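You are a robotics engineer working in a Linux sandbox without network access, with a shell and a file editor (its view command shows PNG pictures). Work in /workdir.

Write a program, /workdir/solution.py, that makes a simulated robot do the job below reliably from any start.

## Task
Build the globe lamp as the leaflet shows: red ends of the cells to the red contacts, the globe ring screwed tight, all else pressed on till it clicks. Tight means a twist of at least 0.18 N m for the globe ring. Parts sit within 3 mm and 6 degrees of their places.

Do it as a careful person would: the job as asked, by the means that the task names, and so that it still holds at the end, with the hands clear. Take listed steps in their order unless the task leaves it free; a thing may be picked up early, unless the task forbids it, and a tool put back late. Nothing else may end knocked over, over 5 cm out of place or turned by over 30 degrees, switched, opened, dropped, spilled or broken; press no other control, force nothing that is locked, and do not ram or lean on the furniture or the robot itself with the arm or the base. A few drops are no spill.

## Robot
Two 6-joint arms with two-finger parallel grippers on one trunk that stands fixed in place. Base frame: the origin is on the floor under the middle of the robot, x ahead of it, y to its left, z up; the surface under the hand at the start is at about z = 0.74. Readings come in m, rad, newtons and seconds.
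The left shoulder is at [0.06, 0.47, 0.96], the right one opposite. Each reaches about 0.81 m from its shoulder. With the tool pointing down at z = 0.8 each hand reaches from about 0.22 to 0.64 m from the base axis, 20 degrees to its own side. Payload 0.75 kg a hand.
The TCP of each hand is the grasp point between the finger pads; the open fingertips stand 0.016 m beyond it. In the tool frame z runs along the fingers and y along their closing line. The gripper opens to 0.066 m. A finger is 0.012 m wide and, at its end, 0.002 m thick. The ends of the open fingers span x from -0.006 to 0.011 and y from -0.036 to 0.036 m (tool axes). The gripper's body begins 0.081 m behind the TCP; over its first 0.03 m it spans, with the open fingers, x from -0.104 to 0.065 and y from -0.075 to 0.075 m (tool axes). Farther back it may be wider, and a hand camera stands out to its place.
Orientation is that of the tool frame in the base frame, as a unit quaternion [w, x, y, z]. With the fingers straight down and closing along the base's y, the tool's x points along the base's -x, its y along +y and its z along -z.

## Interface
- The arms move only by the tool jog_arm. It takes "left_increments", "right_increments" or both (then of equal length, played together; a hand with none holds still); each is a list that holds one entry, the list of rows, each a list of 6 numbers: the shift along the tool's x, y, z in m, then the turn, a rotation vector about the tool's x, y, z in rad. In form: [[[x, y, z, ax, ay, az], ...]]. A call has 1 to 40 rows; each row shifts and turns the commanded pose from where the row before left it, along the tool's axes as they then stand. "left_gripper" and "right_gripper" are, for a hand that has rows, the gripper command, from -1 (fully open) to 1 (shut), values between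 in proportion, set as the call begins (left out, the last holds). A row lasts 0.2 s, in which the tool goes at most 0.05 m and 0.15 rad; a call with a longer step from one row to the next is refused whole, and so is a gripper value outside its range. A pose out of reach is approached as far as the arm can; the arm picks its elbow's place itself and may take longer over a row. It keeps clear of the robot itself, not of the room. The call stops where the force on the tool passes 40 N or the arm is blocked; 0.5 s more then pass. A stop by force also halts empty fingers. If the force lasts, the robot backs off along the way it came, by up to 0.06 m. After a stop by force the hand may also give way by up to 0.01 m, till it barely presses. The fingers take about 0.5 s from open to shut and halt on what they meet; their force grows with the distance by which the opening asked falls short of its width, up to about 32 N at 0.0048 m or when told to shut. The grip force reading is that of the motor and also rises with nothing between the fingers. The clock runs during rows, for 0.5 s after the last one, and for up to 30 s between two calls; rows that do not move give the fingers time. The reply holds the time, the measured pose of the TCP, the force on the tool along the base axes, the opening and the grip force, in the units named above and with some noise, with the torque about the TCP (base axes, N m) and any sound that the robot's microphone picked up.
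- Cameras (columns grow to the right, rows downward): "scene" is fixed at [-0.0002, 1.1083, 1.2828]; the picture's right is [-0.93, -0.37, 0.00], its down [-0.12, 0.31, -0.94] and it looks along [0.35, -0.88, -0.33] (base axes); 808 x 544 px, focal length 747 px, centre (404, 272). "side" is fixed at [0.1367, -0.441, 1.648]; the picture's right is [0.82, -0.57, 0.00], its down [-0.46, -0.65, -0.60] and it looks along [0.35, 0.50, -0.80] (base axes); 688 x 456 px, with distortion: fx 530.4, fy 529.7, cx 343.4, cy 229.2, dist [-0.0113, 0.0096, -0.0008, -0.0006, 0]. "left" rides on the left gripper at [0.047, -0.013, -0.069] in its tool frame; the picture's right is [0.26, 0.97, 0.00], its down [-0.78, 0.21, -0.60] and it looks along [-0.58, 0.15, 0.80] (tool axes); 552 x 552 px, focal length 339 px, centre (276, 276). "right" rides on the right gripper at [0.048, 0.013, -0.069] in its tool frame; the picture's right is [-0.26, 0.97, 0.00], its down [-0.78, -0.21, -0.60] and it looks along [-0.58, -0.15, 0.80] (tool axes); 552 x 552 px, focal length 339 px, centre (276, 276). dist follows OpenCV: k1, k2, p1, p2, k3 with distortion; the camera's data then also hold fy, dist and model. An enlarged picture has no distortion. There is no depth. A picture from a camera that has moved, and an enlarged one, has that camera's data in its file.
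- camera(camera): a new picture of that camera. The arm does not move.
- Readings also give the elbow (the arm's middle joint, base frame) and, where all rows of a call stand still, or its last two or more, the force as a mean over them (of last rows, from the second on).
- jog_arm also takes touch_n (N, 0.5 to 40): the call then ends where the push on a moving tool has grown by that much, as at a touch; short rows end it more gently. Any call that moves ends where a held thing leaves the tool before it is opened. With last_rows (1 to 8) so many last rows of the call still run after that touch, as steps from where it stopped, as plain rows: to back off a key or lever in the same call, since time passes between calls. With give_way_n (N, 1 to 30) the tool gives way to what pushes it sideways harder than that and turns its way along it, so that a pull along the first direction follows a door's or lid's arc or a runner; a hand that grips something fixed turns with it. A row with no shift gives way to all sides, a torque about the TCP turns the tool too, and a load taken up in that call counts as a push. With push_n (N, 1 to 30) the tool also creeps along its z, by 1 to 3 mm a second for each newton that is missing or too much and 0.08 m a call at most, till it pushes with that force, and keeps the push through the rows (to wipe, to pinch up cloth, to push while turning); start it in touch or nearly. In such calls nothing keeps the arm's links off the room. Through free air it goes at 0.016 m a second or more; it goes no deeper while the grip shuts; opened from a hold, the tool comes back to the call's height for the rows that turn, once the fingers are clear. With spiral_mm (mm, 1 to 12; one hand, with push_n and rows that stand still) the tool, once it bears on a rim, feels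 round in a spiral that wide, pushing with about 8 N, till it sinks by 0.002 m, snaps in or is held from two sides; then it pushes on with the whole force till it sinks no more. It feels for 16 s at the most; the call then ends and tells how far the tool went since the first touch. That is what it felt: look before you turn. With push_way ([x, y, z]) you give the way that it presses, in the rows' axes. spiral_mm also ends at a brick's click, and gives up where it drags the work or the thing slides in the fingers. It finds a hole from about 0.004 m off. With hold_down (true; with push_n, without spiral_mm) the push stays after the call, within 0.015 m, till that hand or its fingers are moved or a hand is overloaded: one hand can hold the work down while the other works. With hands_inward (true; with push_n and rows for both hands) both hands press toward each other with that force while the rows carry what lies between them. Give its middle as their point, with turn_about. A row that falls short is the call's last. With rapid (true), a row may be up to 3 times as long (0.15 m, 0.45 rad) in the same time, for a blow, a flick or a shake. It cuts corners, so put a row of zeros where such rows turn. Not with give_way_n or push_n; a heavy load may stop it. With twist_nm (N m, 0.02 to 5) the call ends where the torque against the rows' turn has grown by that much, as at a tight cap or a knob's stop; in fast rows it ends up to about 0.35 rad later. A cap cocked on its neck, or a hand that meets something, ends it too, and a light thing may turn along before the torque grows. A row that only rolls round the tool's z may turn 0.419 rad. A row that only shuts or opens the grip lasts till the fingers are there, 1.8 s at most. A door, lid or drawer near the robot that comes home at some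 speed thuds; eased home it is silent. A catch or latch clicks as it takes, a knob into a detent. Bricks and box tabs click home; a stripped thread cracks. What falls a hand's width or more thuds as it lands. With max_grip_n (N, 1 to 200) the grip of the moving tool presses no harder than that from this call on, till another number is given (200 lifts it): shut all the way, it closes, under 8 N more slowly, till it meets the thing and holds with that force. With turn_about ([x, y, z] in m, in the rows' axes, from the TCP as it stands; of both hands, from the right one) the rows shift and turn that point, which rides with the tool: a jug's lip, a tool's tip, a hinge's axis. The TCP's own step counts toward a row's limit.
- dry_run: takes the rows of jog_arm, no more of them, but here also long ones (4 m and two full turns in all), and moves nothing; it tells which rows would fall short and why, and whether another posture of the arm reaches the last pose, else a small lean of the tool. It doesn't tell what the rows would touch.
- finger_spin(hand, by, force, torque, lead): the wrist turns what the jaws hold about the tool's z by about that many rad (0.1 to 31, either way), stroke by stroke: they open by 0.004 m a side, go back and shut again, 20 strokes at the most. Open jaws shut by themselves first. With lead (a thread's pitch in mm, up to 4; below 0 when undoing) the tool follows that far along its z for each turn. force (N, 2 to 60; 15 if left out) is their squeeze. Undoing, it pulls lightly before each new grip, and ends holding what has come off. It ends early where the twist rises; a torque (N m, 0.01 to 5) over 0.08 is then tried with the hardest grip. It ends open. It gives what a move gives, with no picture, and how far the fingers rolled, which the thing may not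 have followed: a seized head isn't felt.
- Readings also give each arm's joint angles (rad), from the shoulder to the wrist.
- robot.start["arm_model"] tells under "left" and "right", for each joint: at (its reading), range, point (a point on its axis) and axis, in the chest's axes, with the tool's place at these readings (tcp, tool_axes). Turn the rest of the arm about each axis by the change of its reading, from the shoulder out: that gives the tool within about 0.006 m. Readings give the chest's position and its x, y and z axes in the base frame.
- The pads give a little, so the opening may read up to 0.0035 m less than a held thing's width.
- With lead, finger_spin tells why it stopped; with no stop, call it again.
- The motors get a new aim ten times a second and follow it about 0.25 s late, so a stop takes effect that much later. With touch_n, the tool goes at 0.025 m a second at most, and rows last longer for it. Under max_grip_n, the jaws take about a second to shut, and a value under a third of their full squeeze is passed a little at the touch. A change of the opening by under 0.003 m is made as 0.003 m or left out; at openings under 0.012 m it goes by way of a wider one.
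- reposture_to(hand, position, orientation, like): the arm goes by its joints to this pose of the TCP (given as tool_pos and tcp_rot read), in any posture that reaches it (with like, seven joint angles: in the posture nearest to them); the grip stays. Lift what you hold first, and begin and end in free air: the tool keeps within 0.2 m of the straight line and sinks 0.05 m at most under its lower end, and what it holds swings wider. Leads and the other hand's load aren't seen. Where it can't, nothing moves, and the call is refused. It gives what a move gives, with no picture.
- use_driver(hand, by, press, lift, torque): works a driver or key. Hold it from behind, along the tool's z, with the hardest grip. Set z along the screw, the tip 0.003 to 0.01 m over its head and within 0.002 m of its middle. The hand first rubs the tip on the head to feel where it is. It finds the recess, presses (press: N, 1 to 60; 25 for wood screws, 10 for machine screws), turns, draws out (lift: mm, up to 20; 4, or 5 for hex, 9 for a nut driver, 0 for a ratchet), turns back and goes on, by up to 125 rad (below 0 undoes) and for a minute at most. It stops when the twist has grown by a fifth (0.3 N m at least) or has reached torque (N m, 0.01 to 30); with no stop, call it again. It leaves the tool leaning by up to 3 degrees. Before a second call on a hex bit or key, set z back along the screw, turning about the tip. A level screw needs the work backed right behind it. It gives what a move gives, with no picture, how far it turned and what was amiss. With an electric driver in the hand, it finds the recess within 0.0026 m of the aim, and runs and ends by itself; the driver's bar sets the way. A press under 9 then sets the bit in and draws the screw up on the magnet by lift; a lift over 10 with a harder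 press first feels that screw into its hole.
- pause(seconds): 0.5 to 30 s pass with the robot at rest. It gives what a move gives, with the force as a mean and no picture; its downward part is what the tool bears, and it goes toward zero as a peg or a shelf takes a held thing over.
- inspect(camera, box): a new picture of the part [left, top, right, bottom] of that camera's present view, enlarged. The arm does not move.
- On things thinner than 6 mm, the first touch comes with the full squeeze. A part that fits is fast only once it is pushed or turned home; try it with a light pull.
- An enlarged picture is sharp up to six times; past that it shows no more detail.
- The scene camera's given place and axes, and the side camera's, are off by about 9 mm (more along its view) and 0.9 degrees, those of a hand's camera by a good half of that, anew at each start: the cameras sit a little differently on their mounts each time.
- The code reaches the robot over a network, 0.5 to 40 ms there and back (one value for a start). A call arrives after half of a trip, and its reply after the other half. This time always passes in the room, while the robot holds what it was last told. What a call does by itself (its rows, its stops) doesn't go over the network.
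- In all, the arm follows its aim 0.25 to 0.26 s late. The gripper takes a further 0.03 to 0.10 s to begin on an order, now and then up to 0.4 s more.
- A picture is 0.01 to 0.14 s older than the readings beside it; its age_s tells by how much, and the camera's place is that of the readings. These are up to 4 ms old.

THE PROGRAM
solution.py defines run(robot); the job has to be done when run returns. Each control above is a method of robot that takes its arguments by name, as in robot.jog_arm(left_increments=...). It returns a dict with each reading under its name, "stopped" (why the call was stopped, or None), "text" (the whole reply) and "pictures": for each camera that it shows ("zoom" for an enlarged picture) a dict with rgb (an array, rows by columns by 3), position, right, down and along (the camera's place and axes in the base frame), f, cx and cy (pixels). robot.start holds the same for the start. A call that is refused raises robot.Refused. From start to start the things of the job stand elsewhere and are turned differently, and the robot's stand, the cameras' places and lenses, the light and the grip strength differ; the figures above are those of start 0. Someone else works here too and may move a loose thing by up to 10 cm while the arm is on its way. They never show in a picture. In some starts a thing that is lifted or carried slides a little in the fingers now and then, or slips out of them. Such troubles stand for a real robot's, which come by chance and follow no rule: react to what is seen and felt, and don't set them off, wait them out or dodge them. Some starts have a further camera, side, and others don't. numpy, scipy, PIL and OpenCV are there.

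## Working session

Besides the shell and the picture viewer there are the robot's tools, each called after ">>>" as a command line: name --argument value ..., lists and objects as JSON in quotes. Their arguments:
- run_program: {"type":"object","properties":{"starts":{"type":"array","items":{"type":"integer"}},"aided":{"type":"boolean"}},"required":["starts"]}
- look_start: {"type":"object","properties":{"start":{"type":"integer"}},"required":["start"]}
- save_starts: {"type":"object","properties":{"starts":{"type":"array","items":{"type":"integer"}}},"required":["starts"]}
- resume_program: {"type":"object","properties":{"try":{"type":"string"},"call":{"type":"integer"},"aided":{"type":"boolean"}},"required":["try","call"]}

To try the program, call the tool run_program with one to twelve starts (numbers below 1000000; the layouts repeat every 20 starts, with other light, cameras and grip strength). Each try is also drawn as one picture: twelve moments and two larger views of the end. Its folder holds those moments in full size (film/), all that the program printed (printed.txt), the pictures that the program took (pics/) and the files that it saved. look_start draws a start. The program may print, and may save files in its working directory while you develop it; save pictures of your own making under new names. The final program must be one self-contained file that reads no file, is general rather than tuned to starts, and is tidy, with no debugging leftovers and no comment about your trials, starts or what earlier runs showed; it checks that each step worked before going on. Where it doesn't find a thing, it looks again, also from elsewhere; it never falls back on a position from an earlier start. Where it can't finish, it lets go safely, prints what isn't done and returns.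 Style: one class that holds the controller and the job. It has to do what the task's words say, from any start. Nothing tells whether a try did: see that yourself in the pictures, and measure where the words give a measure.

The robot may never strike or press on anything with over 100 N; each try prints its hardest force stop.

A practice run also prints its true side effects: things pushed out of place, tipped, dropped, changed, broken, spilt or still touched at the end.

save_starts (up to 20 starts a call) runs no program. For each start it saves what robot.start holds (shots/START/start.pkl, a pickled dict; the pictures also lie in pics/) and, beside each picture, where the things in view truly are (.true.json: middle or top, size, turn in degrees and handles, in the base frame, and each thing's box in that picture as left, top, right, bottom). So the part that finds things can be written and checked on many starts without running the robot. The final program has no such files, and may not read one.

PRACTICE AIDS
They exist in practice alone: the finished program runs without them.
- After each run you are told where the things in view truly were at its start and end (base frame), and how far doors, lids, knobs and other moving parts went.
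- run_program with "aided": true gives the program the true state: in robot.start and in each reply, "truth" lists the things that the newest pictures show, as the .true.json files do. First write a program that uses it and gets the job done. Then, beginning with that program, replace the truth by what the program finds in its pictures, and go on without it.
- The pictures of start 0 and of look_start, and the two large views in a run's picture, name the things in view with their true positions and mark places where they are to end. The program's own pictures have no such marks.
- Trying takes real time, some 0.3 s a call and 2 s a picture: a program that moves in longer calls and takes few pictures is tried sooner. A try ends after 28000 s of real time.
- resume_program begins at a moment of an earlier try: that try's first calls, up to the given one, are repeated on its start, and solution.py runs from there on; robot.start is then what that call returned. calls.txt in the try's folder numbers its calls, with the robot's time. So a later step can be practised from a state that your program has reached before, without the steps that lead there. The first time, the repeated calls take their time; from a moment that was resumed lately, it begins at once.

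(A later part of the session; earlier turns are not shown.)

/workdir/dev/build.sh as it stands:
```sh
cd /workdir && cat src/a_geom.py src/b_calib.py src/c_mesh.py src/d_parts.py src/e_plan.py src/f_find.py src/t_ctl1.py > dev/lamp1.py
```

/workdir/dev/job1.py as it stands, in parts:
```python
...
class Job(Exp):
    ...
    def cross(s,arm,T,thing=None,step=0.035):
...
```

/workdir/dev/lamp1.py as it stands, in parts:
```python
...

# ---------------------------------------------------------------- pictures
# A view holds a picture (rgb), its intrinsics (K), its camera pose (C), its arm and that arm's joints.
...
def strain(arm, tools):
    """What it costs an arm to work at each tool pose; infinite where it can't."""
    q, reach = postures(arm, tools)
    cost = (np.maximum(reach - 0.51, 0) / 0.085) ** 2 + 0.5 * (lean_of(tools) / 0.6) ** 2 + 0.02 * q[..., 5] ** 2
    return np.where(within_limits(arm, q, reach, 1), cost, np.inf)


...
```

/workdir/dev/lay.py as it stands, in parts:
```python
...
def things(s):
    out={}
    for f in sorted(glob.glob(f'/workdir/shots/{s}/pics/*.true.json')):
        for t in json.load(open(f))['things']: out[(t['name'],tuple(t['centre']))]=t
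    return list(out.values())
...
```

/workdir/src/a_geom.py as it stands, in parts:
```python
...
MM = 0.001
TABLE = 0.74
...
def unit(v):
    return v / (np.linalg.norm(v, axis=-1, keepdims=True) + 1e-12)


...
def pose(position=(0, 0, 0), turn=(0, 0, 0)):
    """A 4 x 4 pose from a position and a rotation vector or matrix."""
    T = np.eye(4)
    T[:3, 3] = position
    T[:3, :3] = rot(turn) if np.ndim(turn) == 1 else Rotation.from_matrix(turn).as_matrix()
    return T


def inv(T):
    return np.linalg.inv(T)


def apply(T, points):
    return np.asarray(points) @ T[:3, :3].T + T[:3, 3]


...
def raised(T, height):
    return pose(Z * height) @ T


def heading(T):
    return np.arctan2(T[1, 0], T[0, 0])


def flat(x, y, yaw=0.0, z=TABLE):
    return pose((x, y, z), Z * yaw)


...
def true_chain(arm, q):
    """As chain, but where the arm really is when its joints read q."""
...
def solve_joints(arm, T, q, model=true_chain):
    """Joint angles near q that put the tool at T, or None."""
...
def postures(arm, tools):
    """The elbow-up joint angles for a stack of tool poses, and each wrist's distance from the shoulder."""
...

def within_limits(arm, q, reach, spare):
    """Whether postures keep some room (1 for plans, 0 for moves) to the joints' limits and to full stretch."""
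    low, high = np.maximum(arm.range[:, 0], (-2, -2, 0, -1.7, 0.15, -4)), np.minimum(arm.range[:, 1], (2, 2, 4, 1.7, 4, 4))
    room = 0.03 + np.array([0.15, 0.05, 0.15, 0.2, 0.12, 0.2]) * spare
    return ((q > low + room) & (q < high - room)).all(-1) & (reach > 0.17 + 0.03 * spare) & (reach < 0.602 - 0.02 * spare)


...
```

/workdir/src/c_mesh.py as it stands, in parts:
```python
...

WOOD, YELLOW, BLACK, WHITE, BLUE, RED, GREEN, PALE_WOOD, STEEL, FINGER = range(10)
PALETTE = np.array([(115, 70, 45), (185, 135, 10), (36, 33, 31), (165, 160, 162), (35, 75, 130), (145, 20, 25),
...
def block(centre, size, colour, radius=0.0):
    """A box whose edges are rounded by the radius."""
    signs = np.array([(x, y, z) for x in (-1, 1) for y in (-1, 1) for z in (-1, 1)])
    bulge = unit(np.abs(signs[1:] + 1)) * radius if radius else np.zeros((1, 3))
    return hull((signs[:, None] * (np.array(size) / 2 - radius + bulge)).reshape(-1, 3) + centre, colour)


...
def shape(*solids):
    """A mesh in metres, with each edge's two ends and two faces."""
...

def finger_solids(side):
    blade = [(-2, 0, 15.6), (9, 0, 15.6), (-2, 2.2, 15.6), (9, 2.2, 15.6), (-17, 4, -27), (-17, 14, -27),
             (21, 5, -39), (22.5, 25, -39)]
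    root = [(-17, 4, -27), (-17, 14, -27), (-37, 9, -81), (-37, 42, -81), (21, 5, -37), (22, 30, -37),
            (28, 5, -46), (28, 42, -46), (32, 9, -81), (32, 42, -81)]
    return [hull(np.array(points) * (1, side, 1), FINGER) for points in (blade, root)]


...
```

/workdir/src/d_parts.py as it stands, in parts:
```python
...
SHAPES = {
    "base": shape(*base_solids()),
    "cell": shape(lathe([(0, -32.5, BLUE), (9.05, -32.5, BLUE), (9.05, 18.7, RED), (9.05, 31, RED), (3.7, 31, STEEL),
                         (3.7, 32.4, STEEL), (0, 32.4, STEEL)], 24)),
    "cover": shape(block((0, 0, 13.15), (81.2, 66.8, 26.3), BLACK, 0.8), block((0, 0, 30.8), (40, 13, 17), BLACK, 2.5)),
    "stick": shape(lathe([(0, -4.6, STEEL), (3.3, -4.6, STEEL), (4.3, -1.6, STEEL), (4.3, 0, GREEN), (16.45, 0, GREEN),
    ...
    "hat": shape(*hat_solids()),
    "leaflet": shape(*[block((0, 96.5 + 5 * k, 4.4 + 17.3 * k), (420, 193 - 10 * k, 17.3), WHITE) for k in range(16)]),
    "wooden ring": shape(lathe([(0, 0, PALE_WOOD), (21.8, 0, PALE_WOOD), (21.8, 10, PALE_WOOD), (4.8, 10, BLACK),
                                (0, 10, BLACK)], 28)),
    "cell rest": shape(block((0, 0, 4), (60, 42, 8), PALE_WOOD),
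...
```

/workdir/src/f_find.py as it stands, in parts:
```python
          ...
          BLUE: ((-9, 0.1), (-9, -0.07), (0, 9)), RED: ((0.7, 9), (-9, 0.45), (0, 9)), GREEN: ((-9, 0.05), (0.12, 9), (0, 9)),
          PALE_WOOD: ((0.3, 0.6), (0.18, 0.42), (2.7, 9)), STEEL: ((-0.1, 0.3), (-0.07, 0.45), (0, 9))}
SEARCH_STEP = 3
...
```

```bash
cd /workdir && python3 - <<'E'
p='src/a_geom.py'; s=open(p).read()
a=s.index('def within_limits'); b=s.index('# ---------------------------------------------------------------- pictures')
s=s[:a].rstrip()+'''


def joint_limits(arm, spare):
    """The joint ranges in use, less some room (spare is 1 for plans and 0 for moves)."""
    room = 0.03 + np.array([0.15, 0.05, 0.15, 0.2, 0.12, 0.2]) * spare
    return np.maximum(arm.range[:, 0], (-2, -2, 0.38, -1.7, 0.15, -4)) + room, np.minimum(arm.range[:, 1], (2, 2, 2.8, 1.7, 4, 4)) - room


def joints_for(arm, T):
    """The joint angles that put the tool at T, or near it where that is out of reach."""
    q, _ = postures(arm, T)
    usable = np.clip(q, *joint_limits(arm, 0))
    exact = solve_joints(arm, T, q) if np.array_equal(q, usable) else None
    usable[1] -= (usable[2] - q[2]) / 2
    return usable if exact is None else exact


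def line(arm, q, T, step):
    """Joint angles that take the tool from posture q straight to T, easing in and out."""
    goal = joints_for(arm, T)
    start, end = true_chain(arm, q)[0][:3, 3], true_chain(arm, goal)[0][:3, 3]
    count = max(np.linalg.norm(end - start) / step, np.abs(goal - q).max() / (3.5 * step))
    path = []
    for t in np.linspace(0, 1, int(1.3 * count) + 3)[1:]:
        t = 0.6 * t * t * (3 - 2 * t) + 0.4 * t
        guess = q + t * (goal - q)
        point = solve_joints(arm, pose(start + t * (end - start), true_chain(arm, guess)[0][:3, :3]), guess)
        path.append(guess if point is None or np.abs(point - guess).max() > 0.8 else point)
    return path


'''+s[b:]
s=s.replace('''def heading(T):''','''def backed(tools, distance):
    """Tool poses drawn back along their fingers."""
    return tools - np.multiply.outer(distance, np.outer(np.eye(4)[2], np.eye(4)[3]))[..., 2:3, :] * tools[..., 2:3]


def heading(T):''')
open(p,'w').write(s)

p='src/c_mesh.py'; s=open(p).read()
s=s.replace("WOOD, YELLOW, BLACK, WHITE, BLUE, RED, GREEN, PALE_WOOD, STEEL, FINGER = range(10)","WOOD, YELLOW, BLACK, WHITE, BLUE, RED, GREEN, PALE_WOOD, STEEL, DARK = range(10)").replace("(1, side, 1), FINGER)","(1, side, 1), DARK)")
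s=s.replace('''def finger_solids(side):''','''def joined(first, second, T):
    """One mesh of two, with the second at pose T."""
    return shape(*[(apply(at, mesh.points) / MM, mesh.faces, mesh.colours) for mesh, at in ((first, np.eye(4)), (second, T))])


def finger_solids(side):''')
open(p,'w').write(s)

p='src/d_parts.py'; s=open(p).read()
s=s.replace("(4.8, 10, BLACK),\n                                (0, 10, BLACK)], 28))","(4.8, 10, DARK),\n                                (0, 10, DARK)], 28))").replace("(420, 193 - 10 * k, 17.3)","(440, 193 - 10 * k, 17.3)").replace("(40, 13, 17), BLACK, 2.5)","(43, 13, 17), BLACK, 2.5)")
s+='''

def lies(height, tilt):
    return pose(Z * (TABLE + height * MM), Y * np.radians(tilt))


def part(holds=(), rests=(lies(0, 0),), seats=(), turns=1, gate=0, lean=0, press=None):
    """holds: point, closing axis, width and the height of what lies under the fingertips.
    rests: the ways it lies, the usual one first. seats: its places in the base's frame, each good at so many turns.
    gate: the height over its seat at which it begins to go in. lean: the most that the hand may lean there.
    press: the height and opening at which fingertips press it home; None if it has no catch."""
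    return SimpleNamespace(holds=holds, rests=rests, seats=seats, turns=turns, gate=gate * MM, lean=np.radians(lean), press=press)


def on_neck(height):
    return [pose(np.array([-50, 0, height]) * MM)]


PARTS = {
    "base": part([((-50, 0, 34), "round", 48, 24)]),
    "cell": part([((0, 0, 0), "round", 18, 0)], [lies(9.05, 90), lies(17, 90)],
                 [pose(np.array([38, y, 36]) * MM, Y * np.pi / 2) for y in (17, -17)], 1, 15, 30, (9, 0)),
    "cover": part([((0, 0, 33), "y", 13, 26.3), ((0, 0, 33), "x", 43, 26.3)], [lies(0, 0)],
                  [pose(np.array([38, 0, 24]) * MM)], 2, 22, 35, (39.3, 0)),
    "stick": part([((0, 0, 27), "round", 17, 0), ((0, 0, 1.6), "round", 33, 0), ((-3, 0, 21), "z", 52, 0)],
                  [lies(16.2, 100.6)], on_neck(30), 24, 6, 62, (46.6, 0)),
    "globe": part([((0, 0, 17), "round", 42, 8.3)], [lies(0, 0), lies(24.7, 92.8)], on_neck(37.1), 24, 6.5, 35),
    "ring": part([((0, 0, 8), "round", 58, 0)], [lies(0, 0)], on_neck(36.2), 24, 69, 25),
    "hat": part([((0, 0, 7), "round", 54, 0)], [lies(0, 0)], on_neck(108.7), 2, 10, 30, (16, 26)),
    "wooden ring": part(),
}
RING_HOME, THREAD_PITCH = 30.6 * MM, 2 * MM
'''
open(p,'w').write(s)
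E
cat > src/e_plan.py <<'E'


# ---------------------------------------------------------------- room for the hand, and ways to grip

PAD, TIP = np.array([3.6, 0, 11]) * MM, np.array([3.5, 0, 15.6]) * MM
FULL_OPENING = 66 * MM
GRID_CORNER, GRID_STEP, GRID_SHAPE = np.array([-0.1, -0.9]), 2 * MM, (600, 900)
STAND = (shape(block((0, 0, 48), (410, 1600, 96), BLACK)), flat(0, 0))
RELAY_COST = 1.5


def lattice(*ranges):
    return np.stack(np.meshgrid(*(np.linspace(*r) for r in ranges)), -1).reshape(-1, len(ranges))


def finger_section(z):
    """A finger's back, front and outside at a tool z."""
    return [np.interp(-z / MM, (-15.6, 27, 81), row) * MM for row in ((-2, -17, -37), (9, 20, 32), (2.2, 20, 42))]


FINGER_POINTS = np.vstack([lattice((back, front, 3), (0, outside, 2), (z, z, 1))
                           for z in np.array([15.6, 9, 2, -6, -16, -27, -39, -58, -81]) * MM
                           for back, front, outside in [finger_section(z)]])
BODY_POINTS = np.vstack([lattice((-40, 40, 4), (-75, 75, 7), (-111, -81, 2)), lattice((42, 66, 2), (-24, 24, 3), (-85, -62, 2)),
                         lattice((-112, -64, 3), (-25, 25, 3), (-140, -98, 2)),
                         lattice((-40, 40, 2), (-40, 40, 3), (-240, -150, 3))]) * MM


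def fingers_at(opening):
    return np.vstack([(FINGER_POINTS + Y * opening / 2) * (1, side, 1) for side in (1, -1)])


def opening_for(width):
    return np.minimum(width + 14 * MM, FULL_OPENING)


def placed(poses, points):
    """The points as each of the poses carries them."""
    return points @ np.swapaxes(poses[..., :3, :3], -1, -2) + poses[..., None, :3, 3]


def top_of(thing):
    return apply(thing.T, thing.mesh.points)[:, 2].max()


def cells_of(points):
    cells = np.round((np.asarray(points)[..., :2] - GRID_CORNER) / GRID_STEP).astype(int)
    return tuple(np.clip(cells[..., k], 0, GRID_SHAPE[k] - 1) for k in (0, 1))


def relief(scene):
    """The height of a scene and the robot's stand, on a grid over the table."""
    heights = np.full(GRID_SHAPE, TABLE, np.float32)
    faces = np.vstack([apply(T, mesh.points)[mesh.faces] for mesh, T in scene + [STAND]])
    faces = faces[np.cross(faces[:, 1] - faces[:, 0], faces[:, 2] - faces[:, 0])[:, 2] > 1e-9]
    faces = faces[np.argsort(faces[..., 2].max(1))]
    for corners, top in zip(np.dstack(cells_of(faces)[::-1]).astype(np.int32), faces[..., 2].max(1)):
        cv2.fillConvexPoly(heights, corners, float(top))
    return heights


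def room_in(scene):
    """A scene's relief, widened by each of some margins (mm)."""
    heights = relief(scene)
    return {margin: cv2.dilate(heights, cv2.getStructuringElement(cv2.MORPH_ELLIPSE, (margin + 1,) * 2))
            for margin in (0, 2, 10, 24)}


def headroom(heights, points):
    """How far sets of points stay above a relief."""
    return (points[..., 2] - heights[cells_of(points)]).min(-1)


def lean_of(tools):
    return np.arccos(np.clip(-tools[..., 2, 2], -1, 1))


def strain(arm, tools):
    """What it costs an arm to work at each tool pose; infinite where it can't."""
    (q, reach), (low, high) = postures(arm, tools), joint_limits(arm, 1)
    cost = (np.maximum(reach - 0.5, 0) / 0.08) ** 2 + 0.5 * (lean_of(tools) / 0.6) ** 2 + 0.02 * q[..., 5] ** 2
    return np.where(((q > low) & (q < high)).all(-1) & (reach > 0.2), cost, np.inf)


def crowding(tools, openings, room):
    """What it costs that the hand comes near other things; infinite where it would touch them."""
    cost = np.zeros(len(tools))
    for opening in np.unique(openings):
        mine = openings == opening
        fingers, body = placed(tools[mine], fingers_at(opening)), placed(tools[mine], BODY_POINTS)
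        near = 0.3 * (headroom(room[10], fingers) < MM) + 0.3 * (headroom(room[24], body) < 15 * MM)
        cost[mine] = np.where((headroom(room[2], fingers) < MM) | (headroom(room[10], body) < 6 * MM), np.inf, near)
    return cost


def effort(arm, tools, openings, room):
    """The strain and crowding of each tool pose, with the forearm kept off the scene too."""
    cost = strain(arm, tools)
    able = np.isfinite(cost)
    wrist = backed(tools[able], arm.hand_length)[:, None, :3, 3]
    forearm = wrist + (arm.shoulder - wrist) * np.linspace(0.08, 0.4, 5)[:, None]
    cost[able] += np.where(headroom(room[24], forearm) < 0.05, np.inf, crowding(tools[able], openings[able], room))
    return cost


def lying(T):
    return abs(T[2, 2]) < 0.6


def spins(count):
    return np.array([pose(turn=Z * 2 * np.pi * k / count) for k in range(count)])


def leaning_tools(closing, leans):
    """Tool poses at the origin for each closing axis and each lean about it."""
    y = np.repeat(closing, len(leans), 0)
    z = Rotation.from_rotvec(y * np.tile(leans, len(closing))[:, None]).apply(unit(y * y[:, 2:] - Z))
    tools = np.tile(np.eye(4), (len(y), 1, 1))
    tools[:, :3, :3] = np.dstack([np.cross(y, z), y, z])
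    return tools


def closing_axes(way, T):
    if way == "round":
        first = unit(np.cross(Z, T[:3, 2])) if lying(T) else T[:3, 1]
        axes = Rotation.from_rotvec(np.outer(np.arange(24) * np.pi / 12, T[:3, 2])).apply(first)
        return axes[np.abs(axes[:, 2]) < 0.55]
    axis = T[:3, "xyz".index(way)]
    return np.outer((1, -1), unit(axis * (1, 1, way != "z")))


def grasps(thing, T):
    """The ways to hold a thing at pose T: the tool's pose, the same in the thing's frame, the width and a cost.
    A lying thing's frame is rolled so that the fingers close along its y."""
    found = []
    for point, way, width, floor in PARTS[thing.kind].holds:
        tools, width = leaning_tools(closing_axes(way, T), np.radians(np.arange(-56, 57, 8))), width * MM
        tools[:, :3, 3] = apply(T, np.array(point) * MM) - tools[:, :3, :3] @ PAD
        floor = TABLE if lying(T) else T[2, 3] + floor * MM
        lowest = placed(tools, fingers_at(opening_for(width)))[..., 2].min(1)
        shallow = np.maximum(floor + 1.6 * MM - lowest, 0) / -tools[:, 2, 2]
        tools = backed(tools, shallow)
        held = inv(T) @ tools
        x, y, z = np.moveaxis(placed(inv(held), thing.mesh.points), 2, 0)
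        back, front, outside = finger_section(z)
        beside = (np.abs(y) > width / 2 + 1.5 * MM) & (np.abs(y) < opening_for(width) / 2 + outside)
        good = (shallow < 3.2 * MM) & ~(beside & (x > back - MM) & (x < front + MM) & (z < TIP[2]) & (z > -0.081)).any(1)
        if lying(T) and way == "round":
            held = np.array([pose(turn=Z * np.arctan(G[0, 1] / G[1, 1])) @ G for G in held])
        cost = 0.3 * bool(found) + 0.1 * shallow / MM + 2 * tools[:, 2, 1] ** 2
        found.append([a[good] for a in (tools, held, np.full(len(good), width), cost)])
    return [np.concatenate(column) for column in zip(*found)]


def look_back(thing, tools):
    """How far each tool pose has to draw back for the fingertips to clear a thing."""
    return (top_of(thing) + 0.036 - tools[..., 2, 3]) / -tools[..., 2, 2]


def picks(arms, thing, room):
    """For each arm, the grasps with which it can take a thing where it lies, cheapest first."""
    tools, held, widths, costs = grasps(thing, thing.T)
    own = cv2.dilate(relief([(thing.mesh, thing.T)]), np.ones((5, 5), np.uint8))
    costs = np.where(headroom(own, placed(tools, BODY_POINTS)) < 6 * MM, np.inf, costs)
    found = []
    for arm in arms:
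        cost = costs + effort(arm, tools, opening_for(widths), room)
        cost += 0.1 * effort(arm, backed(tools, look_back(thing, tools)), opening_for(widths), room)
        best = np.argsort(cost)[:min(np.isfinite(cost).sum(), 150)]
        found.append(SimpleNamespace(arm=arm, tools=tools[best], held=held[best], widths=widths[best], costs=cost[best]))
    return found


def cheapest_move(options, goals, room, lean=1.0, extra=0.0):
    """The best arm, grasp and goal for carrying a thing to one of some poses, each with an extra cost."""
    best = SimpleNamespace(cost=np.inf)
    for option in options:
        tools = goals[:, None] @ option.held
        fixed = np.where(lean_of(tools) > lean, np.inf, option.costs + np.reshape(extra, (-1, 1)))
        fixed += np.where(np.abs(tools[..., 2, 1]) > 0.2, np.inf, 0)
        rough = fixed + strain(option.arm, tools)
        i, j = np.unravel_index(np.argsort(rough, None)[:min(np.isfinite(rough).sum(), 1500)], rough.shape)
        if len(i):
            cost = fixed[i, j] + effort(option.arm, tools[i, j], opening_for(option.widths[j]), room)
            cost += 0.1 * strain(option.arm, raised(tools[i, j], 0.04))
            k = cost.argmin()
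            if cost[k] < best.cost:
                best = SimpleNamespace(cost=cost[k], arm=option.arm, tool=option.tools[j[k]], held=option.held[j[k]],
                                       width=option.widths[j[k]], goal=goals[i[k]])
    return best


def free_spots(thing, rest, room, turns=12):
    """Poses at which a thing could be put on the table, and the cost of their nearness to other things."""
    spots = np.array([flat(0, 0, yaw, 0) @ rest for yaw in np.arange(turns) * 2 * np.pi / turns])
    spots = (spots + np.einsum("ni,j->nij", lattice((0.26, 0.61, 15), (-0.35, 0.35, 29), (0, 0, 1), (0, 0, 1)),
                               np.eye(4)[3])[:, None]).reshape(-1, 4, 4)
    free = cv2.distanceTransform((room[0] < TABLE + MM).astype(np.uint8), cv2.DIST_L2, 5) * GRID_STEP
    box = lattice(*[(a, b, int((b - a) / 0.03) + 2) for a, b in zip(thing.mesh.points.min(0), thing.mesh.points.max(0))])
    clear = free[cells_of(placed(spots, box))].min(1)
    return spots[clear > 0.018], (np.maximum(0.06 - clear[clear > 0.018], 0) / 0.045) ** 2


def table_grasps(thing, rests, count):
    """Some of the grasps that the bare table allows, and for each rest which of them it allows."""
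    bare, found = room_in([]), []
    for rest in rests:
        tools, held, widths, costs = grasps(thing, flat(0.6, 0, 0, 0) @ rest)
        good = np.flatnonzero(np.isfinite(crowding(tools, opening_for(widths), bare)) & (np.abs(tools[:, 2, 1]) < 0.1))
        found.append([a[np.random.default_rng(0).permutation(good)[:count]] for a in (held, widths, costs)])
    held, widths, costs = (np.concatenate(column) for column in zip(*found))
    tools = [flat(0.6, 0, 0, 0) @ rest @ held for rest in rests]
    allowed = [np.isfinite(crowding(t, opening_for(widths), bare)) & (np.abs(t[:, 2, 1]) < 0.1) & (lean_of(t) < 1) for t in tools]
    return held, widths, costs, allowed


def relay_spots(arms, thing, seats, room):
    """Where a part could be put down to be gripped anew, and what it would cost from there to its seat."""
    spec = PARTS[thing.kind]
    rests = [rest for rest in spec.rests if not lying(rest) or lying(thing.T)][:1 + (thing.kind == "globe")]
    held, widths, costs, allowed = table_grasps(thing, rests, 90)
    ends = (seats[:, None] @ held).reshape(-1, 4, 4)
    onward = np.hstack([np.where(lean_of(ends) > spec.lean, np.inf, effort(arm, ends, np.tile(opening_for(widths), len(seats)), room))
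                        .reshape(len(seats), -1).min(0) for arm in arms])
    spots, nearness = zip(*[free_spots(thing, rest, room) for rest in rests])
    strains = np.vstack([np.hstack([np.where(ok, strain(arm, some[:, None] @ held) + costs, np.inf) for arm in arms])
                         for some, ok in zip(spots, allowed)])
    for _ in range(3):
        values = (strains + onward).min(1) + np.concatenate(nearness) + RELAY_COST
        onward = np.minimum(onward, (strains + values[:, None]).min(0))
    best = np.argsort(values)[:1500]
    return np.concatenate(spots)[best], values[best]


def mounting_costs(arms, thing, options, bases):
    """Roughly what it would cost to bring a part to its seat, for each of some poses of the base."""
    spec, bare = PARTS[thing.kind], room_in([(SHAPES["base"], flat(0.6, 0))])
    held, widths, costs, _ = table_grasps(thing, spec.rests[:1], 90)
    relay = RELAY_COST * (2.5 if thing.kind == "cell" else 1)
    total = np.full(len(bases), 30.0)
    for option in options + [SimpleNamespace(arm=arm, held=held, widths=widths, costs=costs + relay) for arm in arms]:
        tools = ((spec.seats[0] @ spins(spec.turns))[:, None] @ option.held).reshape(-1, 4, 4)
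        cost = crowding(flat(0.6, 0) @ tools, np.tile(opening_for(option.widths), spec.turns), bare)
        cost += np.where(lean_of(tools) > spec.lean, np.inf, np.tile(option.costs, spec.turns))
        some = np.argsort(cost + np.random.default_rng(0).random(len(cost)))[:min(np.isfinite(cost).sum(), 40)]
        if len(some):
            total = np.minimum(total, (strain(option.arm, bases[:, None] @ tools[some]) + cost[some]).min(1))
    return total
E
python3 - <<'E'
p='/workdir/src/a_geom.py'; s=open(p).read()
s=s.replace('''    return tools - np.multiply.outer(distance, np.outer(np.eye(4)[2], np.eye(4)[3]))[..., 2:3, :] * tools[..., 2:3]
''','''    tools = tools.copy()
    tools[..., :3, 3] -= np.asarray(distance)[..., None] * tools[..., :3, 2]
    return tools
''')
open(p,'w').write(s)
p='/workdir/src/f_find.py'; s=open(p).read()
s=s.replace("STEEL: ((-0.1, 0.3), (-0.07, 0.45), (0, 9))}","STEEL: ((-0.1, 0.3), (-0.07, 0.45), (0, 9)),\n          DARK: ((-0.1, 0.7), (-0.07, 0.45), (0, 2.4))}")
open(p,'w').write(s)
E
sed -n '/^def lies/,$p' src/d_parts.py | head -3
```

```text
Traceback (most recent call last):
  File "<stdin>", line 2, in <module>
ValueError: substring not found
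```

```bash
cd /workdir && ls dev dev/src && cat dev/build.sh && cat dev/src/a_geom.py && cat dev/src/b_calib.py
```

```text
dev:
__pycache__
a.jpg
a.png
b.jpg
b.png
ba.py
ba2.py
build.sh
cache
cal_all.py
exp.py
f_base.py
f_rest.py
fitk.py
job1.py
kin.py
lamp0.py
lamp1.py
lay.py
m_left0.jpg
m_left1.jpg
m_right0.jpg
m_right1.jpg
m_scene0.jpg
m_scene1.jpg
m_side0.jpg
m_side1.jpg
mont.py
o1.txt
o16.txt
o2.txt
om.py
sfm.py
shapefit.py
stiff.py
t1.py
t10.py
t11.py
t2.py
t3.py
t4.py
t5.py
t6.py
t7.py
t8.py
t9.py
tri.py
tri2.py
util.py
vis.pyls: cannot access 'dev/src': No such file or directory
```

```bash
cd /workdir && cat dev/src/c_mesh.py && cat dev/src/d_parts.py
```

```text
cat: dev/src/c_mesh.py: No such file or directory
```

```bash
cd /workdir && cat dev/src/e_plan.py && cat dev/src/f_find.py && cat dev/src/t_ctl1.py
```

```text
cat: dev/src/e_plan.py: No such file or directory
```

```bash
cd /workdir && ls . src && cat dev/build.sh && cat src/a_geom.py && cat src/b_calib.py
```

```text
.:
dev
pics
runs
shots
solution.py
src
start0

src:
a_geom.py
b_calib.py
c_mesh.py
d_parts.py
e_plan.py
f_find.py
t_ctl0.py
t_ctl1.py
cd /workdir && cat src/a_geom.py src/b_calib.py src/c_mesh.py src/d_parts.py src/e_plan.py src/f_find.py src/t_ctl1.py > dev/lamp1.py
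"""Builds the globe lamp with two arms, guided by the hand cameras."""
from types import SimpleNamespace

import cv2
import numpy as np
from scipy.spatial import ConvexHull
from scipy.spatial.transform import Rotation

MM = 0.001
TABLE = 0.74
X, Y, Z = np.eye(3)
JOINTS = [0, 1, 3, 4, 5, 6]
ARM_LENGTH, ELBOW_OFFSET = 0.606, 0.196


# ---------------------------------------------------------------- poses

def unit(v):
    return v / (np.linalg.norm(v, axis=-1, keepdims=True) + 1e-12)


def rot(vector):
    return Rotation.from_rotvec(vector).as_matrix()


def rotvec(matrix):
    return Rotation.from_matrix(matrix[:3, :3]).as_rotvec()


def pose(position=(0, 0, 0), turn=(0, 0, 0)):
    """A 4 x 4 pose from a position and a rotation vector or matrix."""
    T = np.eye(4)
    T[:3, 3] = position
    T[:3, :3] = rot(turn) if np.ndim(turn) == 1 else Rotation.from_matrix(turn).as_matrix()
    return T


def inv(T):
    return np.linalg.inv(T)


def apply(T, points):
    return np.asarray(points) @ T[:3, :3].T + T[:3, 3]


def nudged(T, twist):
    """T shifted by twist[:3] and turned about its own origin by twist[3:], in base axes."""
    return pose(T[:3, 3] + twist[:3], rot(twist[3:]) @ T[:3, :3])


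def gap(A, B):
    """The twist that takes B to A."""
    return np.r_[A[:3, 3] - B[:3, 3], rotvec(A[:3, :3] @ B[:3, :3].T)]


def raised(T, height):
    return pose(Z * height) @ T


def heading(T):
    return np.arctan2(T[1, 0], T[0, 0])


def flat(x, y, yaw=0.0, z=TABLE):
    return pose((x, y, z), Z * yaw)


def downward(position, yaw, lean=0.0, towards=0.0):
    """A tool pose whose camera looks along yaw and whose fingers lean towards a direction."""
    leaning = rot(lean * np.array([np.sin(towards), -np.cos(towards), 0]))
    return pose(position, leaning @ rot(Z * yaw) @ np.diag([-1.0, 1, -1]))


def angle_about(axis, a, b):
    return np.arctan2((np.cross(a, b) * axis).sum(-1), (a * b).sum(-1))


def wrap(angle):
    return (angle + np.pi) % (2 * np.pi) - np.pi


def cauchy(error, scale):
    return 1 / (1 + (error / scale) ** 2)


# ---------------------------------------------------------------- arm kinematics
# An arm's errors: mount shift (3), mount tilt (2), joint offsets (6), sag of four joints (4),
# camera shift (3) and camera turn (3).

ERROR_SPREAD = np.r_[0.004, 0.004, 0.008, [0.008] * 2, [0.012] * 3, [0.06] * 3, [0.003] * 4,
                     [0.006] * 3, [0.007] * 3]


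def chain(arm, q):
    """The nominal tool pose at joint angles q, with each joint's axis and a point on it."""
    turns = Rotation.from_rotvec(arm.axes * (q - arm.at)[:, None]).as_matrix()
    R, t = np.eye(3), np.zeros(3)
    axes, points = np.empty((6, 3)), np.empty((6, 3))
    for i in range(6):
        axes[i], points[i] = R @ arm.axes[i], R @ arm.points[i] + t
        R = R @ turns[i]
        t = points[i] - R @ arm.points[i]
    T = np.eye(4)
    T[:3, :3], T[:3, 3] = R, t
    return T @ arm.tool_at, axes, points


def twists(axes, points, at):
    """How a frame at the given place moves for a turn about each axis (one column each)."""
    return np.vstack([np.cross(axes, at - points).T, axes.T])


def weight_torques(T, axes, points):
    """Rough torques of the arm's own weight on its second to fifth joint."""
    masses = np.array([(points[1] + points[2]) / 2, (points[2] + points[4]) / 2, (points[4] + T[:3, 3]) / 2])
    levers = [(masses[first:] - points[j]).sum(0) for j, first in ((1, 0), (2, 1), (3, 2), (4, 2))]
    return (axes[1:5] * np.cross(levers, -7.5 * Z)).sum(1)


def true_chain(arm, q):
    """As chain, but where the arm really is when its joints read q."""
    e = arm.errors
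    sag = np.r_[0, e[11:15] * weight_torques(*chain(arm, q)), 0]
    T, axes, points = chain(arm, q + e[5:11] + sag)
    mount = pose(arm.shoulder + e[:3], np.r_[e[3:5], 0]) @ pose(-arm.shoulder)
    return mount @ T, axes @ mount[:3, :3].T, apply(mount, points)


def camera_mount(arm):
    return nudged(arm.mount, arm.errors[15:])


def camera_model(arm, q):
    """The hand camera's true pose at q and its derivative by the arm's errors."""
    T, axes, points = true_chain(arm, q)
    C = T @ camera_mount(arm)
    joints = twists(axes, points, C[:3, 3])
    return C, np.hstack([np.eye(6, 3), twists(np.eye(2, 3), arm.shoulder, C[:3, 3]), joints,
                         joints[:, 1:5] * weight_torques(T, axes, points), np.kron(np.eye(2), T[:3, :3])])


def solve_joints(arm, T, q, model=true_chain):
    """Joint angles near q that put the tool at T, or None."""
    q = np.array(q, float)
    for _ in range(40):
        now, axes, points = model(arm, q)
        error = gap(T, now)
        if np.abs(error).max() < 2e-6:
            return q
        J = twists(axes, points, now[:3, 3])
        step = np.linalg.solve(J.T @ J + 1e-7 * np.eye(6), J.T @ error)
        q += step / max(1, np.abs(step).max() / 0.4)
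    return None


def postures(arm, tools):
    """The elbow-up joint angles for a stack of tool poses, and each wrist's distance from the shoulder."""
    along = tools[..., :3, 2]
    wrist = tools[..., :3, 3] - arm.hand_length * along - arm.shoulder
    reach, out = np.linalg.norm(wrist, axis=-1), unit(wrist * (1, 1, 0))
    half_bend = np.arccos(np.minimum(reach / ARM_LENGTH, 1))
    slope = np.arccos(wrist[..., 2] / reach) + half_bend
    forearm = np.sin(slope)[..., None] * out + np.cos(slope)[..., None] * Z
    hinge = unit(np.cross(forearm, along))
    q = np.stack([-arm.side * np.arctan2(out[..., 1], out[..., 0]), slope - 2 * half_bend - ELBOW_OFFSET,
                  2 * half_bend + ELBOW_OFFSET, arm.side * angle_about(-forearm, np.cross(Z, out), hinge),
                  angle_about(hinge, forearm, along), arm.side * angle_about(-along, hinge, tools[..., :3, 1])], -1)
    return q - arm.errors[5:11], reach


def within_limits(arm, q, reach, spare):
    """Whether postures keep some room (1 for plans, 0 for moves) to the joints' limits and to full stretch."""
    low, high = np.maximum(arm.range[:, 0], (-2, -2, 0, -1.7, 0.15, -4)), np.minimum(arm.range[:, 1], (2, 2, 4, 1.7, 4, 4))
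    room = 0.03 + np.array([0.15, 0.05, 0.15, 0.2, 0.12, 0.2]) * spare
    return ((q > low + room) & (q < high - room)).all(-1) & (reach > 0.17 + 0.03 * spare) & (reach < 0.602 - 0.02 * spare)


def joints_for(arm, T):
    """The joint angles that put the tool at T, or None where it is out of reach."""
    q, reach = postures(arm, T)
    return solve_joints(arm, T, q) if within_limits(arm, q, reach, 0) else None


# ---------------------------------------------------------------- pictures
# A view holds a picture (rgb), its intrinsics (K), its camera pose (C), its arm and that arm's joints.

MAP_CORNER, MAP_STEP, MAP_SHAPE = np.array([0.1, -0.75]), 1.0 * MM, (800, 1500)


def project(view, points):
    """Pixels and depths of points of the base frame."""
    local = (np.asarray(points) - view.C[:3, 3]) @ view.C[:3, :3]
    depth = local[..., 2]
    return local[..., :2] / np.maximum(depth, 1e-3)[..., None] * view.K[0, 0] + view.K[:2, 2], depth


def rays(view, pixels):
    local = (np.asarray(pixels, float) - view.K[:2, 2]) / view.K[0, 0]
    return local @ view.C[:3, :2].T + view.C[:3, 2]


def on_plane(view, pixels, z=TABLE):
    d = rays(view, pixels)
    return view.C[:3, 3] + d * (z - view.C[2, 3]) / d[..., 2:]


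def map_points(step=1, z=TABLE):
    rows, cols = np.mgrid[:MAP_SHAPE[0]:step, :MAP_SHAPE[1]:step] * MAP_STEP
    return np.dstack([rows + MAP_CORNER[0], cols + MAP_CORNER[1], np.full(rows.shape, z)])


def map_to_picture(view, z=TABLE, step=1):
    """The homography from a map of the plane at height z (rows along x) to a view's picture."""
    x, y, height = np.r_[MAP_CORNER, z] - view.C[:3, 3]
    s = MAP_STEP * step
    return view.K @ view.C[:3, :3].T @ np.array([[0, s, x], [s, 0, y], [0, 0, height]])


def to_map(view, image, z=TABLE, step=1):
    """An image of the view's size as seen from straight above on the plane at height z."""
    H = map_to_picture(view, z, step)
    shape = (MAP_SHAPE[0] // step, MAP_SHAPE[1] // step)
    out = cv2.warpPerspective(image, H, shape[::-1], flags=cv2.INTER_LINEAR | cv2.WARP_INVERSE_MAP)
    ahead = np.float32(H[2, 0] * np.arange(shape[1])) + np.float32(H[2, 1] * np.arange(shape[0]) + H[2, 2])[:, None] > 0.02
    return cv2.copyTo(out, ahead.view(np.uint8))


def steep(view, limit):
    """Which pixels look down within a limit (the cosine to the vertical)."""
    rows, cols = np.indices(view.rgb.shape[:2])
    return unit(rays(view, np.dstack([cols, rows])))[..., 2] < -limit


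def table_colour(views):
    """The commonest lit colour straight under the cameras."""
    seen = np.vstack([v.rgb[:140:4, ::4].reshape(-1, 3) for v in views]).astype(float)
    return np.median(seen[seen.max(1) > 60], axis=0)


def table_mask(view, colour):
    ratio = np.log((cv2.GaussianBlur(view.rgb, (0, 0), 1.5) + 4.0) / (colour + 4))
    like = (np.ptp(ratio, axis=2) < 0.3) & (np.abs(ratio.mean(2)) < 0.8)
    closed = cv2.morphologyEx(like.astype(np.uint8), cv2.MORPH_CLOSE, np.ones((9, 9), np.uint8))
    return cv2.erode(closed, np.ones((7, 7), np.uint8)) & steep(view, 0.43)


def grain(view, mask):
    """The table's grain on the map, and where it is valid."""
    valid = (to_map(view, mask.astype(np.float32)) > 0.99).astype(np.float32)
    grey = to_map(view, np.log(cv2.GaussianBlur(view.rgb.sum(2, dtype=np.float32), (0, 0), 0.7) + 30)) * valid
    fine, coarse = (cv2.GaussianBlur(grey, (0, 0), s) / (cv2.GaussianBlur(valid, (0, 0), s) + 1e-6) for s in (0.9, 8))
    return np.clip(128 + 950 * (fine - coarse) * valid, 0, 255).astype(np.uint8), valid.astype(np.uint8)


def map_pixels(view, spots):
    return cv2.perspectiveTransform(np.asarray(spots, float)[None], map_to_picture(view))[0]


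def rough_matches(views, grains):
    """Pixel pairs of the same spots of the table, for camera poses that are still degrees off."""
    sift, matcher, found, pairs = cv2.SIFT_create(1200, contrastThreshold=0.02), cv2.BFMatcher(), [], []
    for image, valid in grains:
        keys = {k.pt: cv2.KeyPoint(*k.pt, k.size, 0, k.response, k.octave)
                for k in sift.detect(image, cv2.erode(valid, np.ones((11, 11), np.uint8)))}
        keys, descriptors = sift.compute(image, list(keys.values()))
        found.append((np.array([k.pt for k in keys]), descriptors))
    for i, (a, first) in enumerate(found):
        for j, (b, second) in enumerate(found[:i]):
            if min(len(a), len(b)) < 20:
                continue
            good = np.array([(m.queryIdx, m.trainIdx) for m, other in matcher.knnMatch(first, second, 2)
                             if m.distance < 0.8 * other.distance
                             and np.abs(a[m.queryIdx] - b[m.trainIdx]).max() * MAP_STEP < 0.1])
            if len(good) >= 12:
                _, agree = cv2.findHomography(a[good[:, 0]], b[good[:, 1]], cv2.RANSAC, 1.5)
                good = good[agree[:, 0] > 0]
            if len(good) >= 12:
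                pairs.append((i, j, map_pixels(views[i], a[good[:, 0]]), map_pixels(views[j], b[good[:, 1]])))
    return pairs


def fine_matches(views, grains):
    """Many exact pixel pairs, for camera poses that are nearly right."""
    inner = [cv2.erode(valid, np.ones((31, 31), np.uint8))[::16, ::16] > 0 for _, valid in grains]
    pairs = []
    for i in range(len(views)):
        for j in range(i):
            a = np.argwhere(inner[i] & inner[j])[:, ::-1].astype(np.float32) * 16
            if len(a) < 6:
                continue
            b, ok, error = cv2.calcOpticalFlowPyrLK(grains[i][0], grains[j][0], a, None, winSize=(29, 29), maxLevel=0)
            good = (ok[:, 0] > 0) & (np.abs(a - b).max(1) < 4) & (error[:, 0] <= np.percentile(error, 85))
            if good.sum() >= 5:
                pairs.append((i, j, map_pixels(views[i], a[good]), map_pixels(views[j], b[good])))
    return pairs


def ground_shift(view, pixels):
    """Where pixels lie on the table, and how that moves with the camera."""
    points = on_plane(view, pixels)
    d = points - view.C[:3, 3]
    slide = np.concatenate([np.broadcast_to(np.eye(2), (len(d), 2, 2)), -d[:, :2, None] / d[:, 2:, None]], 2)
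    return points[:, :2], np.concatenate([slide, np.cross(d[:, None], slide)], 2)


def adjust(arms, views, pairs, scales):
    """Finds the arms' errors and the views' poses that make the matches agree; gives the median miss."""
    count, size = 6 * len(views), len(ERROR_SPREAD)
    own = {arm.name: count + size * k + np.arange(size) for k, arm in enumerate(arms)}
    stray = 1 / np.repeat([0.3 * MM, 0.0012], 3)
    misses = [np.array([np.inf])]
    for scale in scales:
        H, g, misses = np.zeros((count + size * len(arms),) * 2), np.zeros(count + size * len(arms)), misses[:1]

        def add(index, J, residual):
            H[np.ix_(index, index)] += J.T @ J
            g[index] += J.T @ residual

        for i, j, a, b in pairs:
            (first, Ja), (second, Jb) = ground_shift(views[i], a), ground_shift(views[j], b)
            residual, J = first - second, np.concatenate([Ja, -Jb], 2)
            heights = views[i].C[2, 3] + views[j].C[2, 3] - 2 * TABLE
            J[:, :, [2, 8]] -= residual[:, :, None] / heights
            misses.append(np.linalg.norm(residual, axis=1))
            spread = scale * heights / 0.5
            weight = np.sqrt(cauchy(misses[-1], spread)) / (2 * spread)
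            add(np.r_[6 * i:6 * i + 6, 6 * j:6 * j + 6], (J * weight[:, None, None]).reshape(-1, 12),
                (residual * weight[:, None]).ravel())
        for i, view in enumerate(views):
            C, J = camera_model(view.arm, view.q)
            add(np.r_[6 * i:6 * i + 6, own[view.arm.name]], np.hstack([np.eye(6), -J]) * stray[:, None],
                gap(view.C, C) * stray)
        for arm in arms:
            add(own[arm.name], np.diag(1 / ERROR_SPREAD), arm.errors / ERROR_SPREAD)
        step = -np.linalg.solve(H, g)
        for i, view in enumerate(views):
            view.C = nudged(view.C, step[6 * i:6 * i + 6])
        for arm in arms:
            arm.errors = arm.errors + step[own[arm.name]]
    return np.median(np.concatenate(misses))


def calibrate(arms, views):
    """Learns the arms' errors from the table's grain; gives the median miss of the matches."""
    colour = table_colour(views)
    masks = [table_mask(view, colour) for view in views]
    for match, scales in ((rough_matches, np.geomspace(30, 0.6, 10)), (fine_matches, np.geomspace(1, 0.35, 5))):
        pairs = match(views, [grain(view, mask) for view, mask in zip(views, masks)])
        miss = adjust(arms, views, pairs, scales * MM)
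    return miss
```

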